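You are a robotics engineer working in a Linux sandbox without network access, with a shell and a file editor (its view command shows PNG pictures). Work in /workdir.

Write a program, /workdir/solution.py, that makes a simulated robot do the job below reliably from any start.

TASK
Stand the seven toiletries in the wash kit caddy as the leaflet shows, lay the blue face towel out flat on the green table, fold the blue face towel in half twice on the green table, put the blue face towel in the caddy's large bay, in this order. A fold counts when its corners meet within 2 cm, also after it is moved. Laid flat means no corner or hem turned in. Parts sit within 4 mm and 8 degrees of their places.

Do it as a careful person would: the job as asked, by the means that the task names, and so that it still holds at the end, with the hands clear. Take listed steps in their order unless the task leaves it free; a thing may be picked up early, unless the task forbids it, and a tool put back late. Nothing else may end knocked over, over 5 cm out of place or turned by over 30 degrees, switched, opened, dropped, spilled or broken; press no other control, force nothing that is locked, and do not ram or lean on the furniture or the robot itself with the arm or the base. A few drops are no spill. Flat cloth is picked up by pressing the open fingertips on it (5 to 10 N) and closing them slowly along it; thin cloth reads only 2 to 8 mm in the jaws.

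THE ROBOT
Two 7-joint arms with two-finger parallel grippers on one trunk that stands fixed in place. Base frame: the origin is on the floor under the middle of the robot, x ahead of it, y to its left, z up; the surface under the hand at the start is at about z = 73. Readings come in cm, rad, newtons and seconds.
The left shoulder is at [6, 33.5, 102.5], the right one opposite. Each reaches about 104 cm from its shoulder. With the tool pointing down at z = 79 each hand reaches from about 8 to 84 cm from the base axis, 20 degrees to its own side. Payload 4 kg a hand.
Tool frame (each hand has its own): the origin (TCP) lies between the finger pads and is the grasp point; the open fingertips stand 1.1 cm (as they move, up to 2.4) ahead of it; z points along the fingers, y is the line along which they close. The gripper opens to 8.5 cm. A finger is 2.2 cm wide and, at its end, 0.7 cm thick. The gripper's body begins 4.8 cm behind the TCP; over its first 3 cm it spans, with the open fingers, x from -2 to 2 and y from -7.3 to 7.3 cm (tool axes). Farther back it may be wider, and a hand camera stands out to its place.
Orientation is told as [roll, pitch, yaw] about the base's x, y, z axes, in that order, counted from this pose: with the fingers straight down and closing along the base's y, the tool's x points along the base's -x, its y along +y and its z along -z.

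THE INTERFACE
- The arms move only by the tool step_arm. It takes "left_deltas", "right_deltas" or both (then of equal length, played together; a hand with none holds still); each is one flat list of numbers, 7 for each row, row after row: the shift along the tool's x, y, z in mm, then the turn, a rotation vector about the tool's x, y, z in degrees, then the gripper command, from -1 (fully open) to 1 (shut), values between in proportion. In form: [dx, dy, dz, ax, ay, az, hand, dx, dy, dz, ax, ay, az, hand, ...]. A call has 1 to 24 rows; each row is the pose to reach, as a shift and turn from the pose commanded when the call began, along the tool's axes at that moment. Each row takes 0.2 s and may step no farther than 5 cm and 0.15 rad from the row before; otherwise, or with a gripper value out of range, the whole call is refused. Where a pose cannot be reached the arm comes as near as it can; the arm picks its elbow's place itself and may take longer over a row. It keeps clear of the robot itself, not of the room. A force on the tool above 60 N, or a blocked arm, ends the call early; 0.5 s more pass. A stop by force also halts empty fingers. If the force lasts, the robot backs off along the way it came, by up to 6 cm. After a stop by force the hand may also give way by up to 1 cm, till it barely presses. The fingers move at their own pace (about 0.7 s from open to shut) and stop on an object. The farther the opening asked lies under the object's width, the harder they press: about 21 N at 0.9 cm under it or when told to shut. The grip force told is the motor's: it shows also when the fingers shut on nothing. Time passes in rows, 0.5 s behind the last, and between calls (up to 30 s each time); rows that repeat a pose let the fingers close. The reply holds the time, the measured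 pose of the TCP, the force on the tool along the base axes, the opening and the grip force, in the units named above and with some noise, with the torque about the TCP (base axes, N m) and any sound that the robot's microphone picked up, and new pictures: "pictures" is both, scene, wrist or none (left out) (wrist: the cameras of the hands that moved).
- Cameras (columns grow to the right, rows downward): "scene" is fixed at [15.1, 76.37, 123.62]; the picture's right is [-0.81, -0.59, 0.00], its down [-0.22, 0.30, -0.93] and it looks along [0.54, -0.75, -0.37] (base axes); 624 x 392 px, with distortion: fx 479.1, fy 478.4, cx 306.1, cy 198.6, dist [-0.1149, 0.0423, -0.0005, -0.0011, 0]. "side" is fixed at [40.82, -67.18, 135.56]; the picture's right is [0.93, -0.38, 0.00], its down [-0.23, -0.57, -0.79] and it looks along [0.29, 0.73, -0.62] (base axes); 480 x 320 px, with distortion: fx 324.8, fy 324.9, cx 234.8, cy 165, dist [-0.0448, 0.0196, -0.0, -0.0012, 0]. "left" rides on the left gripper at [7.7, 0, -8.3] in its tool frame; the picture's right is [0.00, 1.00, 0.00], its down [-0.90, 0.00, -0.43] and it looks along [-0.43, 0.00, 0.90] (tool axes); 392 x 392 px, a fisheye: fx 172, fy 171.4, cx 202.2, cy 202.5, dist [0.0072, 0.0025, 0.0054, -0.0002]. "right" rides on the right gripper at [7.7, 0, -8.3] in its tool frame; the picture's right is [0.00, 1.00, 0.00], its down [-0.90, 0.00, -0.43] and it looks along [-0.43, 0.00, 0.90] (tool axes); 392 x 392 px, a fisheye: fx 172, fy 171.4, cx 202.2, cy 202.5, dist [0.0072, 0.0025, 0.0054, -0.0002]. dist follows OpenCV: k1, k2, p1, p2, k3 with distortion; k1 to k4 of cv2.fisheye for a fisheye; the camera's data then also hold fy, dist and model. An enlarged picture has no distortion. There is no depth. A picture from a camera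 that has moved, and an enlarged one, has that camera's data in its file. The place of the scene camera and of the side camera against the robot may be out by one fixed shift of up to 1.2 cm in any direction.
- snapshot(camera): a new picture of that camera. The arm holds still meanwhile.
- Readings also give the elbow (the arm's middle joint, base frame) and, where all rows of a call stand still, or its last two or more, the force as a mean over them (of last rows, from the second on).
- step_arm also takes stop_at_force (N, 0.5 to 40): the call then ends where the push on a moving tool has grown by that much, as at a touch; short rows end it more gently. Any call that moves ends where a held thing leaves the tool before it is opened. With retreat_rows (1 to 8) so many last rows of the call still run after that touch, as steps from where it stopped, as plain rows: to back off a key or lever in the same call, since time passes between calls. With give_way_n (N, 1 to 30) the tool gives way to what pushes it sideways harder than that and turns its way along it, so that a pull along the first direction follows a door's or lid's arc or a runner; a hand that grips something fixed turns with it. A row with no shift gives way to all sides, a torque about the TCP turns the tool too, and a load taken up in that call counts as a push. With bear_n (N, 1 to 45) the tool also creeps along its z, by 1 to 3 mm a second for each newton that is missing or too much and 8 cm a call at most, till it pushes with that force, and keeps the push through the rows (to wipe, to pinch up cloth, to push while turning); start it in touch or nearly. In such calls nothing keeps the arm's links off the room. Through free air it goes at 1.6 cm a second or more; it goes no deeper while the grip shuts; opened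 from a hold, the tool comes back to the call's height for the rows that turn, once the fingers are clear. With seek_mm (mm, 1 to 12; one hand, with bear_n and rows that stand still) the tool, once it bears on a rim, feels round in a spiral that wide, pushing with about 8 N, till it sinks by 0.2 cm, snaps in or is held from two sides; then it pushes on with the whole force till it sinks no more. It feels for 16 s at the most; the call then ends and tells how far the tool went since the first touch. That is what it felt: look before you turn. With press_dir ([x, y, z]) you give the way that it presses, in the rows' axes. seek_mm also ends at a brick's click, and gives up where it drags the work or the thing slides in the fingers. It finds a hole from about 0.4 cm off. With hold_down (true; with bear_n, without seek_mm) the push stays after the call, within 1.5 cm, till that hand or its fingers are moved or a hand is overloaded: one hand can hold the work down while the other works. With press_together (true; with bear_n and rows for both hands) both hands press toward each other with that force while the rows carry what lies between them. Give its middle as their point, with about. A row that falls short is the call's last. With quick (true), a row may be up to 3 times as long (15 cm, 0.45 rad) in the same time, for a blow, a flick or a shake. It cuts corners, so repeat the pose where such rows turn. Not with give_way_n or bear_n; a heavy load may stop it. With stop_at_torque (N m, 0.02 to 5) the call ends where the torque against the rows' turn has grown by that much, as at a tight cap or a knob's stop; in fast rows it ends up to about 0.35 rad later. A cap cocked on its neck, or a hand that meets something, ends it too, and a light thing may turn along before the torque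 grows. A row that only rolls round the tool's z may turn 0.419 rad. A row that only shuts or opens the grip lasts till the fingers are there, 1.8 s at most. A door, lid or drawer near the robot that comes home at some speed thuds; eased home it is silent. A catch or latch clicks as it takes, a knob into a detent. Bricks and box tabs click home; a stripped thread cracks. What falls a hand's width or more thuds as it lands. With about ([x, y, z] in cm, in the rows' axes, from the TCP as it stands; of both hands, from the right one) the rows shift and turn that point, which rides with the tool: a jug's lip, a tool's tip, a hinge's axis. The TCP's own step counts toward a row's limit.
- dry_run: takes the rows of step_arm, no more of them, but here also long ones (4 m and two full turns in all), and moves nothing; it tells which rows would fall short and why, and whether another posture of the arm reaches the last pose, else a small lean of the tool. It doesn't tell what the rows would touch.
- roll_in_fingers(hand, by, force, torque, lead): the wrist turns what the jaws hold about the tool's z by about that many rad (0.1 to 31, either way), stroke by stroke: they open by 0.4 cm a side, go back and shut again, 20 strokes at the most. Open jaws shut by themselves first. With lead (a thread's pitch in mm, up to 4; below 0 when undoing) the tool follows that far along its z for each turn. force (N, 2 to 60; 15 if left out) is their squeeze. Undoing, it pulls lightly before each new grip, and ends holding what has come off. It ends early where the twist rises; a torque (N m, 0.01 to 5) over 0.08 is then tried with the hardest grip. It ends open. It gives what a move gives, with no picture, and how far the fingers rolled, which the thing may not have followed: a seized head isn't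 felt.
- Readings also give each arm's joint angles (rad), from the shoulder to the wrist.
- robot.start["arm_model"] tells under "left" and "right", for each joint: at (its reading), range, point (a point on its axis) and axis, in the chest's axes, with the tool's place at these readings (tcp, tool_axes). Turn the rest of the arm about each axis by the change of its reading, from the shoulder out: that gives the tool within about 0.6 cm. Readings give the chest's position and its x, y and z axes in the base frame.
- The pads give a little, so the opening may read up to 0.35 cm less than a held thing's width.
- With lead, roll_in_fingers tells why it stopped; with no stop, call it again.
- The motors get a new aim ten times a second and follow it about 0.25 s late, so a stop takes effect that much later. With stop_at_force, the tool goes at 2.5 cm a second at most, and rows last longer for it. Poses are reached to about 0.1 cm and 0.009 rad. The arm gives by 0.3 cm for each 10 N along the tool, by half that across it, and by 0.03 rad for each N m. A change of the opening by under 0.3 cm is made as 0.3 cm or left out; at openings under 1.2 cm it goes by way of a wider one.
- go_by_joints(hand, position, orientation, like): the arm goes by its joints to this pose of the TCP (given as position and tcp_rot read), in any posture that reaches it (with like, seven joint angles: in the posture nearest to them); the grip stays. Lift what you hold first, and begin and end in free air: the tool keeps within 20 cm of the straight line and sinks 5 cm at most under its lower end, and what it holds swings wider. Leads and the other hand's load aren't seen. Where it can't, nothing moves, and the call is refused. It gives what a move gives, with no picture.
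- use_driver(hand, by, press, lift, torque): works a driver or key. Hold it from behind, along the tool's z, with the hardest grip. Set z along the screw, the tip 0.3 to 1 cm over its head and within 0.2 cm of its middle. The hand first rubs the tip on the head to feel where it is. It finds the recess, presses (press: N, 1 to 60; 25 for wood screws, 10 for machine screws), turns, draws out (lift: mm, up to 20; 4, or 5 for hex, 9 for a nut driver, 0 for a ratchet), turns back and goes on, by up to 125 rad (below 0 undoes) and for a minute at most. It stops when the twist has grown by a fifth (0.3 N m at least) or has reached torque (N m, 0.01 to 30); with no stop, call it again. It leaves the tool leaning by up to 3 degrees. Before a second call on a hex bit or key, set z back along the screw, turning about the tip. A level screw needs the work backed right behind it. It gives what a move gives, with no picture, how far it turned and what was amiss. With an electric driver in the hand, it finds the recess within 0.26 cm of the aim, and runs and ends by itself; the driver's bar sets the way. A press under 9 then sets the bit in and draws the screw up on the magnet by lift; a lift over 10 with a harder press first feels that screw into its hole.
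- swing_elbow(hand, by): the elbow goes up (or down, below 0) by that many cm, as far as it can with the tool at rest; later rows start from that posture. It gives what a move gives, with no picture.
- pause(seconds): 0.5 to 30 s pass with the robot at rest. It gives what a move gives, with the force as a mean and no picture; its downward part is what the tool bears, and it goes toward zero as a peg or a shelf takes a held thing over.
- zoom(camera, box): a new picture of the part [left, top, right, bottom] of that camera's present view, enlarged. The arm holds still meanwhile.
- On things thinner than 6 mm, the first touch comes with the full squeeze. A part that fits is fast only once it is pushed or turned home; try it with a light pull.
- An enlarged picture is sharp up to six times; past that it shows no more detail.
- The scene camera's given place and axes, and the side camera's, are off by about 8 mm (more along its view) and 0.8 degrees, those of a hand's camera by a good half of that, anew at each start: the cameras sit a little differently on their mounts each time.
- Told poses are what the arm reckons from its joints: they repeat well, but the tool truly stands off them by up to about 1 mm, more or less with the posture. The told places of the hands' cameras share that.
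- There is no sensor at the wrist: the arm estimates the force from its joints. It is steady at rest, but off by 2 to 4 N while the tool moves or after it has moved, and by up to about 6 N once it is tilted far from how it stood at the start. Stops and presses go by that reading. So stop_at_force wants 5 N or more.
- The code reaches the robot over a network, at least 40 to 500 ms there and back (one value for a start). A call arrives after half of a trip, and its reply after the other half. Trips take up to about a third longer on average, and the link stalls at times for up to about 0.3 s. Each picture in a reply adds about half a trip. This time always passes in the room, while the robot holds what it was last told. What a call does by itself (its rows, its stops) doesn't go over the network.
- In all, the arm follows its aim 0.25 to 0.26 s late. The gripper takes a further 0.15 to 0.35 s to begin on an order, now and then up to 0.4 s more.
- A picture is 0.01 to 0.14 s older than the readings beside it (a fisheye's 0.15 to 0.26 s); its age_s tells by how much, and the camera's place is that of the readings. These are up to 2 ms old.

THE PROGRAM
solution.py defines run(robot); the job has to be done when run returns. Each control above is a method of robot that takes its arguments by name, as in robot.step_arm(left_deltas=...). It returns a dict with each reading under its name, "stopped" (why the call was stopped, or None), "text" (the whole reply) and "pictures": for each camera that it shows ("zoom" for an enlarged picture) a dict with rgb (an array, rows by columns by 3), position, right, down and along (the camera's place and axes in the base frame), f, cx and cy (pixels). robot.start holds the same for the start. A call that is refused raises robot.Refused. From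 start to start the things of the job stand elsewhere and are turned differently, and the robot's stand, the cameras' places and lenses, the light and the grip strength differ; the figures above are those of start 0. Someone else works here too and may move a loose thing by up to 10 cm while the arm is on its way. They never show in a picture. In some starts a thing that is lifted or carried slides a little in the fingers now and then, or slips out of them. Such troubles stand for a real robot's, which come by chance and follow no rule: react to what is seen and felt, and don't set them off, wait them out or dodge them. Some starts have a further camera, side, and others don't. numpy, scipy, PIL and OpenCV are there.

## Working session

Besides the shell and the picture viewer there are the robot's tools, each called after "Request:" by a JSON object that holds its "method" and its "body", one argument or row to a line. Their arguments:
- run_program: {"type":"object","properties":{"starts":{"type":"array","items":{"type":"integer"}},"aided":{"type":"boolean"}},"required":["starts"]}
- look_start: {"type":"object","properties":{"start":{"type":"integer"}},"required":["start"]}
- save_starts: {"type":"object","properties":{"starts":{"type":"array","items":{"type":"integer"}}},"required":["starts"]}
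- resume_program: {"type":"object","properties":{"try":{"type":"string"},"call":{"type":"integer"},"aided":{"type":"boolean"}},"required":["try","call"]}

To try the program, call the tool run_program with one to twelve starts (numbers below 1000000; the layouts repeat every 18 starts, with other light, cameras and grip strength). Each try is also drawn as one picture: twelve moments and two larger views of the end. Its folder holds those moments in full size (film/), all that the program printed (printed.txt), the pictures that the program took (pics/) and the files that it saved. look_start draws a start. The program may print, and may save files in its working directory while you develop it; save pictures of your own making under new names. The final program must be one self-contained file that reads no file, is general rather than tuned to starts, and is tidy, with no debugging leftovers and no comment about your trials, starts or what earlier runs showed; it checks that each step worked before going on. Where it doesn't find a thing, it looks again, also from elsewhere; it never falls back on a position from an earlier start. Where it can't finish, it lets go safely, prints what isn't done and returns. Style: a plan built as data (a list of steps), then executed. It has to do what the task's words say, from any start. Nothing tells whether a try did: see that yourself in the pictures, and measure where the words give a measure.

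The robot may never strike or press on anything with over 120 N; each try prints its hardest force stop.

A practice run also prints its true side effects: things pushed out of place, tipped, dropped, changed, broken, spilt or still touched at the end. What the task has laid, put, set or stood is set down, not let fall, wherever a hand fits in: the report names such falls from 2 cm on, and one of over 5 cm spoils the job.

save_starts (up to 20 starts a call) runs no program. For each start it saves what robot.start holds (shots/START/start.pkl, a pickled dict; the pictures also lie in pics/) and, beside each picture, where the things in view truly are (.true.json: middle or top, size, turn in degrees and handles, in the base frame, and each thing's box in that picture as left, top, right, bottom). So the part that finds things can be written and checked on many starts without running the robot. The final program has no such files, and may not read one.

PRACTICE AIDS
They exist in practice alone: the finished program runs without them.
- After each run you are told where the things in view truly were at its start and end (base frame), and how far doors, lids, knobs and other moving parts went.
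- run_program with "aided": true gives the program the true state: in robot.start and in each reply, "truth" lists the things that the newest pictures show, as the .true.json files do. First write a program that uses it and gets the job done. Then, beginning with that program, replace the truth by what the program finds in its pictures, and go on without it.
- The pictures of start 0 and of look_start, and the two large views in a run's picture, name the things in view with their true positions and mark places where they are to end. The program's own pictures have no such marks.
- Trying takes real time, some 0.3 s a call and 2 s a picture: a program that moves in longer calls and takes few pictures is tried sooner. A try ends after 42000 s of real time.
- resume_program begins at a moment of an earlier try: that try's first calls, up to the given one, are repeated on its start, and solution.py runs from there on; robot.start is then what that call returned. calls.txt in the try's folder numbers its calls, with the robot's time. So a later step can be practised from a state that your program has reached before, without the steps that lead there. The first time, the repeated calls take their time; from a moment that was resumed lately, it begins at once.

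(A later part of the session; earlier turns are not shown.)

```bash
cd /workdir && ls dev && wc -l dev/p[1-6]_*.py && cat dev/mk.sh dev/rs.sh dev/lg.sh
```

```text
a.png
cv.py
dbg.py
e1.py
e10.py
e2.py
e3.py
e4.py
e5.py
e6.py
e7.py
e8.py
e9.py
err007.pkl
lg.sh
lib0.py
lint.py
m0.png
m1.png
mk.sh
mm.py
mont.py
off.py
old_p3_v14.txt
old_p4_v14.txt
old_p4_v15.txt
old_p4_v16.txt
old_p5_v15.txt
old_p5_v16.txt
p1_core.py
p2_edges.py
p3_things.py
p4_toiletries.py
p5_towel.py
p6_plan.py
pk.py
pv.py
rs.sh
summ.py
t1.py
t10.py
t11.py
t12.py
t13.py
t14.py
t15.py
t16.py
t17.py
t18.py
t19.py
t2.py
t20.py
t21.py
t22.py
t23.py
t24.py
t25.py
t26.py
t27.py
t28.py
t29.py
t3.py
t30.py
t31.py
t32.py
t33.py
t4.py
t5.py
t6.py
t7.py
t8.py
t9.py
tc.py
td.py
tf.py
ts.py
tv.py
tw.sh
   378 dev/p1_core.py
    98 dev/p2_edges.py
   424 dev/p3_things.py
   715 dev/p4_toiletries.py
   416 dev/p5_towel.py
    83 dev/p6_plan.py
  2114 total
#!/bin/bash
cd /workdir; cat "$@" > solution.py; python3 -m py_compile solution.py; date
#!/bin/bash
# rs.sh run_start thing : recovery story of one thing
awk -v t="$2" '/^#/{n=$1} /^INJECT/{on=($2==t)} /^stowed/&&on&&$2==t&&/True/{print n,$0; on=0} on&&/^(INJECT|LYING|PRINT|push|across|low |lay |fit_fallen|fit_lying|way round|stowed|grip )/{print n,$0}' runs/$1/log.txt | sed -E 's/np.float64//g; s/array//g; s/ +/ /g; s/\[ /[/g; s/stand the .* in the caddy: //' | cut -c1-${4:-135} | head -${3:-22}
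#!/bin/bash
# lg.sh run from to [width]: compact log
awk -v a=$2 -v b=$3 '/^#/{n=substr($1,2)+0} n>=a&&n<=b' runs/$1*/log.txt | sed -E 's/ q\[[^]]*\]//g; s/ +/ /g; s/\[ /[/g; s/np.float64//g; s/array//g; s/<stand_in_caddy//' | cut -c1-${4:-170}
```

```bash
cd /workdir && cat dev/p1_*.py
```

```text
"""Stand seven toiletries in the wash kit caddy, then lay out, fold and stow the face towel.

Lengths are in cm and angles in rad, in the base frame. A pose is [x, y, z, lean x, lean y, yaw]:
the tool points down, is turned by yaw, and is then leaned by the rotation vector (lean x, lean y).
"""
import itertools
from collections import Counter, namedtuple
from contextlib import suppress
from functools import partial

import cv2
import numpy as np
from scipy import ndimage
from scipy.optimize import least_squares
from scipy.spatial.transform import Rotation

HANDS = ("left", "right")
SIDE = {"left": 1.0, "right": -1.0}
DOWN = np.diag([-1.0, 1.0, -1.0])
UP = np.array([0.0, 0.0, 1.0])
OPEN = 8.5
WRIST_BEHIND_TCP = 31.0
WRIST_REACH = (26.6, 70.5)
ROW_TURN = 0.13


class Trouble(Exception):
    """A step did not work."""


# ---------------------------------------------------------------- geometry

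def unit(v):
    v = np.asarray(v, float)
    return v / (np.linalg.norm(v) + 1e-12)


def heading(angle):
    return np.array([np.cos(angle), np.sin(angle)])


def angle_of(v):
    return float(np.arctan2(v[1], v[0]))


def left_of(v):
    return np.array([-v[1], v[0]])


def wrapped(angle, period=2 * np.pi):
    return (angle + period / 2) % period - period / 2


def turned(vector):
    return Rotation.from_rotvec(vector).as_matrix()


def make_pose(xy, z, yaw=0.0, lean=(0.0, 0.0)):
    return np.array([xy[0], xy[1], z, lean[0], lean[1], yaw], float)


def lean_toward(direction, angle):
    """The lean that swings the fingertips toward a level direction."""
    return -left_of(direction) * angle


def axes_of(pose):
    return turned([pose[3], pose[4], 0.0]) @ turned([0.0, 0.0, pose[5]]) @ DOWN


def pose_of(position, axes, near_yaw):
    back = -axes[:, 2]
    hinge = np.cross(UP, back)
    lean = unit(hinge) * np.arctan2(np.linalg.norm(hinge), back[2])
    flat = turned(-lean) @ axes @ DOWN
    yaw = near_yaw + wrapped(np.arctan2(flat[1, 0], flat[0, 0]) - near_yaw)
    return np.array([*position, lean[0], lean[1], yaw])


def shifted(pose, shift):
    pose = np.array(pose, float)
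    pose[:len(shift)] += shift
    return pose


def raised(pose, by):
    return shifted(pose, [0.0, 0.0, by])


def tip_length(opening):
    """How far the fingertips stand ahead of the TCP."""
    return float(np.interp(opening, [0, 2, 4, 5, 6, 8.5], [2.42, 2.42, 2.27, 2.12, 1.9, 1.1]))


def tips_at(pose, opening=0.0):
    """The TCP pose that puts the fingertips where the given pose is."""
    return shifted(pose, -axes_of(pose)[:, 2] * tip_length(opening))


def tips_of(pose, opening=0.0):
    return shifted(pose, axes_of(pose)[:, 2] * tip_length(opening))


# ---------------------------------------------------------------- cameras

class View:
    """One picture with its camera; `error` is the mount's shift and turn in camera axes."""

    def __init__(self, picture, error=np.zeros(6)):
        self.picture = picture
        self.rgb = picture.get("rgb")
        axes = np.column_stack([picture["right"], picture["down"], picture["along"]])
        self.place = np.asarray(picture["position"], float) + axes @ error[:3]
        self.axes = axes @ turned(error[3:])
        self.focal = np.array([picture["f"], picture.get("fy", picture["f"])])
        self.middle = np.array([picture["cx"], picture["cy"]])

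    def project(self, points):
        local = (np.asarray(points, float) - self.place) @ self.axes
        model, k = self.picture.get("model"), self.picture.get("dist")
        if model == "fisheye":
            radius = np.hypot(local[..., 0], local[..., 1]) + 1e-9
            angle = np.arctan2(radius, local[..., 2])
            scale = angle * np.polyval([k[3], k[2], k[1], k[0], 1.0], angle ** 2) / radius
        else:
            scale = 1.0 / np.maximum(local[..., 2], 1e-3)
            if model == "radial":
                square = np.minimum((local[..., :2] ** 2).sum(-1) * scale ** 2, 2.0)
                scale = scale * (1 + k[0] * square + k[1] * square ** 2)
        return local[..., :2] * scale[..., None] * self.focal + self.middle

    def shows(self, pixels, margin=1.0):
        size = np.array(self.rgb.shape[1::-1])
        return ((pixels >= margin) & (pixels <= size - 1 - margin)).all(-1)

    def covered_by(self, bodies):
        """An image of where the bodies show, each given by points round it."""
        mask = np.zeros(self.rgb.shape[:2], np.uint8)
        for body in bodies:
            body = body[(body - self.place) @ self.axes[:, 2] > 1.0]
            if len(body):
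                cv2.fillConvexPoly(mask, cv2.convexHull(np.int32(self.project(body))), 1)
        return cv2.dilate(mask, np.ones((7, 7)))

    def hides(self, bodies, points):
        return self.sample(self.project(points), self.covered_by(bodies)) > 0

    def sample(self, pixels, image=None):
        """Interpolated values of the picture, or of an image made from it."""
        image = self.rgb if image is None else image
        flat = np.clip(pixels, -9, 9999).astype(np.float32).reshape(-1, 2)
        count = len(flat)
        flat = np.resize(flat, (-(-count // 2048), 2048, 2))
        values = cv2.remap(image.astype(np.float32), flat, None, cv2.INTER_LINEAR,
                           borderMode=cv2.BORDER_REPLICATE)
        return values.reshape(-1, *image.shape[2:])[:count].reshape(pixels.shape[:-1] + image.shape[2:])


# ---------------------------------------------------------------- the robot

class Arm:
    """The kinematic model of one arm, and what is known of its state."""

    def __init__(self, hand, start):
        model = start["arm_model"][hand]
        chest, origin = np.array(start["chest axes"]).T, np.array(start["chest position"])
        self.hand, self.side = hand, SIDE[hand]
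        self.home = np.array(model["at"])
        self.limits = np.array(model["range"])
        self.points = np.array(model["point"]) @ chest.T + origin
        self.hinges = np.array(model["axis"]) @ chest.T
        self.tcp = chest @ model["tcp"] + origin
        self.tool = chest @ np.array(model["tool_axes"]).T
        self.shoulder = self.points[1]
        self.pose = np.zeros(6)
        self.read(start)
        self.asked = self.opening if self.opening > 8.0 else 0.0

    def read(self, reply):
        name = self.hand + "_"
        self.joints = np.array(reply[name + "joint angles"])
        self.opening = reply[name + "grip_width"]
        self.force = np.array(reply[name + "contact_force"])
        self.axes = Rotation.from_euler("xyz", reply[name + "tcp_rot"]).as_matrix() @ DOWN
        position = reply[name + "position"]
        self.pose = pose_of(position, self.axes,
                            self.bearing(position) + self.side * (np.pi - self.joints[6]))

    def bearing(self, place):
        return angle_of(np.asarray(place[:2]) - self.shoulder[:2])

    def last_joint(self, pose):
        """About where the wrist's last joint stands at a pose."""
        return np.pi - self.side * (pose[5] - self.bearing(pose))

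    def is_twisted(self):
        """Whether the posture leaves the upper arm or the forearm little room to turn."""
        return np.abs(self.joints[[0, 2, 4]]).max() > 2.4 or (self.joints[1] < 0 and abs(self.joints[0]) > 1.5)

    def unwound(self, pose, near=None, slack=0.3):
        """The same pose with the full turn of yaw that the wrist can take."""
        near = self.pose[5] if near is None else near
        options = [shifted(pose, [0, 0, 0, 0, 0, 2 * np.pi * k]) for k in range(-3, 4)]
        return min((p for p in options if abs(self.last_joint(p)) <= np.pi + slack),
                   key=lambda p: abs(p[5] - near))

    def stretch(self, pose):
        """How far the wrist would have to go out beyond its reach (above 0) or in (below 0)."""
        distance = np.linalg.norm(pose[:3] - WRIST_BEHIND_TCP * axes_of(pose)[:, 2] - self.shoulder)
        return distance - np.clip(distance, *WRIST_REACH)

    def in_reach(self, pose, level=False):
        """The pose, leaned as little as the reach needs; level keeps both fingertips equally high."""
        direction = heading(self.bearing(pose)) * np.sign(self.stretch(pose))
        if level:
            direction = heading(pose[5]) * np.sign(heading(pose[5]) @ direction)
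        for angle in np.arange(0.0, 0.8, 0.03):
            leaned = shifted(pose, [0, 0, 0, *lean_toward(direction, angle)])
            if self.stretch(leaned) == 0:
                break
        return leaned

    def forward(self, joints):
        """The joints' places, the TCP and the tool's axes at the given joint angles."""
        axes, origin, places = np.eye(3), np.zeros(3), []
        turns = Rotation.from_rotvec(self.hinges * (joints - self.home)[:, None]).as_matrix()
        for turn, point in zip(turns, self.points):
            places.append(axes @ point + origin)
            origin = origin + axes @ (point - turn @ point)
            axes = axes @ turn
        return np.array(places), axes @ self.tcp + origin, axes @ self.tool

    def posture(self, pose):
        """Joint angles for a pose, with the elbow high and a little outward."""
        axes, bearing = axes_of(pose), self.bearing(pose)
        outward = np.append(left_of(heading(bearing)) * self.side, 0.0)

        def misfit(joints):
            places, tcp, tool = self.forward(joints)
            return np.r_[tcp - pose[:3], 30 * Rotation.from_matrix(tool.T @ axes).as_rotvec(),
                         0.01 * ((places[3] - self.shoulder) @ outward - 4.0),
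                         0.5 * max(0.0, abs(joints[6]) - 2.5)]

        guess = np.array([-self.side * bearing, 0.7, 0.0, 1.3, 0.0, 1.1,
                          np.clip(self.last_joint(pose), -2.6, 2.6)])
        low, high = self.limits[:, 0] + 0.05, self.limits[:, 1] - 0.05
        return least_squares(misfit, np.clip(guess, low, high), bounds=(low, high), max_nfev=40).x


class Body:
    """Moves the arms and takes pictures."""

    def __init__(self, robot):
        self.robot = robot
        self.arms = {hand: Arm(hand, robot.start) for hand in HANDS}
        self.camera_error = {hand: np.zeros(6) for hand in HANDS}
        self.lens, self.mount, self.at_rest = {}, {}, True
        for hand, arm in self.arms.items():
            picture = robot.start["pictures"][hand]
            view = View(picture)
            self.lens[hand] = picture
            self.mount[hand] = (arm.axes.T @ (view.place - arm.pose[:3]), arm.axes.T @ view.axes)

    def read(self, reply):
        for arm in self.arms.values():
            arm.read(reply)
        self.at_rest = False
        return reply

    def rest(self, seconds=0.5):
        if not self.at_rest:
            self.read(self.robot.pause(seconds=seconds))
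            self.at_rest = True

    def play(self, rows, **options):
        """Plays rows (pose and opening) for one or both hands; returns why it stopped, or None."""
        count, done = len(next(iter(rows.values()))), 0
        while done < count:
            take = min(24, count - done)
            while take > 1 and any(abs(path[done + take - 1][5] - self.arms[hand].pose[5]) > 2.8
                                   for hand, path in rows.items()):
                take -= 1
            deltas = {}
            for hand, path in rows.items():
                arm, numbers = self.arms[hand], []
                for row in path[done:done + take]:
                    numbers += [*(10 * arm.axes.T @ (row[:3] - arm.pose[:3])),
                                *Rotation.from_matrix(arm.axes.T @ axes_of(row)).as_rotvec(degrees=True),
                                np.clip(1 - 2 * row[6] / OPEN, -1, 1)]
                deltas[hand + "_deltas"] = [float(number) for number in numbers]
            try:
                stopped = self.read(self.robot.step_arm(**deltas, **options))["stopped"]
            except self.robot.Refused as refusal:
                return f"refused: {refusal}"
            done += take
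            for hand, path in rows.items():
                self.arms[hand].asked = path[done - 1][6]
            if stopped:
                return stopped
        return None

    def follow(self, legs, opening=None, step=4.0, rows=1, **options):
        """Straight legs through each hand's poses, at most `step` a row and at least `rows` a leg."""
        legs = {hand: np.atleast_2d(poses) for hand, poses in legs.items()}
        here = {hand: np.append(self.arms[hand].pose, self.arms[hand].asked) for hand in legs}
        paths = {hand: [] for hand in legs}
        for index in range(len(next(iter(legs.values())))):
            there = {hand: np.append(poses[index], here[hand][6] if opening is None else opening)
                     for hand, poses in legs.items()}
            ways = [there[hand] - here[hand] for hand in legs]
            count = int(np.ceil(max(rows, *(np.linalg.norm(way[:3]) / step for way in ways),
                                    *(np.linalg.norm(way[3:6]) / ROW_TURN for way in ways))))
            for hand in legs:
                paths[hand] += list(np.linspace(here[hand], there[hand], count + 1)[1:])
            here = there
        return self.play(paths, **options)

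    def miss(self, hand, pose):
        """How far a hand is from a pose, with a turn counted at a hand's length."""
        arm = self.arms[hand]
        turn = Rotation.from_matrix(arm.axes.T @ axes_of(pose)).magnitude()
        return float(np.linalg.norm(arm.pose[:3] - pose[:3]) + 10 * turn)

    def move(self, legs, opening=None, step=4.0, rows=1, within=1.0):
        """Like follow, but the hands have to arrive."""
        stopped = self.follow(legs, opening, step, rows)
        ends = {hand: np.atleast_2d(poses)[-1] for hand, poses in legs.items()}
        if not stopped and max(self.miss(hand, end) for hand, end in ends.items()) > within:
            stopped = self.follow(ends, opening, step=min(step, 2.0))
        if stopped or max(self.miss(hand, end) for hand, end in ends.items()) > within:
            raise Trouble(stopped or "a hand did not reach its place")

    def grip(self, hands, opening, rows=1):
        return self.follow({hand: self.arms[hand].pose for hand in hands}, opening, rows=rows)

    def swing(self, hand, pose):
        """Goes by the joints, through free air, and ends in a roomy posture."""
        arm = self.arms[hand]
        orientation = Rotation.from_matrix(axes_of(pose) @ DOWN).as_euler("xyz")
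        try:
            self.read(self.robot.go_by_joints(
                hand=hand, position=[float(v) for v in pose[:3]],
                orientation=[float(v) for v in orientation], like=[float(v) for v in arm.posture(pose)]))
        except self.robot.Refused:
            pass
        if self.miss(hand, pose) > 0.5 or abs(arm.pose[5] - pose[5]) > 1.0:
            self.move({hand: pose})

    def camera(self, hand, pose=None):
        """The hand's camera, at the present or another pose, without a picture."""
        pose = self.arms[hand].pose if pose is None else pose
        offset, axes = self.mount[hand]
        right, down, along = (axes_of(pose) @ axes).T
        return View(dict(self.lens[hand], position=pose[:3] + axes_of(pose) @ offset,
                         right=right, down=down, along=along), self.camera_error[hand])

    def camera_over(self, hand, place, yaw, lean=(0.0, 0.0)):
        """The pose that puts the hand's camera at a place."""
        pose = make_pose(place, place[2], yaw, lean)
        return shifted(pose, -axes_of(pose) @ self.mount[hand][0])

    def look(self, hand, points):
        """An enlarged picture from the hand's camera that holds the given points."""
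        self.rest()
        camera = self.camera(hand)
        pixels = camera.project(np.reshape(points, (-1, 3)))
        size = np.array(camera.rgb.shape[1::-1])
        low, high = np.clip(pixels.min(0), 30, size - 70), np.clip(pixels.max(0), 70, size - 30)
        middle, half = (low + high) / 2, np.maximum((high - low) / 2, 20)
        box = np.r_[np.maximum(middle - half, 0), np.minimum(middle + half, size)]
        reply = self.robot.zoom(camera=hand, box=[int(round(v)) for v in box])
        return View(reply["pictures"]["zoom"], self.camera_error[hand])


def block(middle, half):
    """The eight corners of an upright box."""
    signs = np.array([[x, y, z] for x in (-1, 1) for y in (-1, 1) for z in (-1, 1)])
    return np.asarray(middle, float) + signs * np.asarray(half, float)
```

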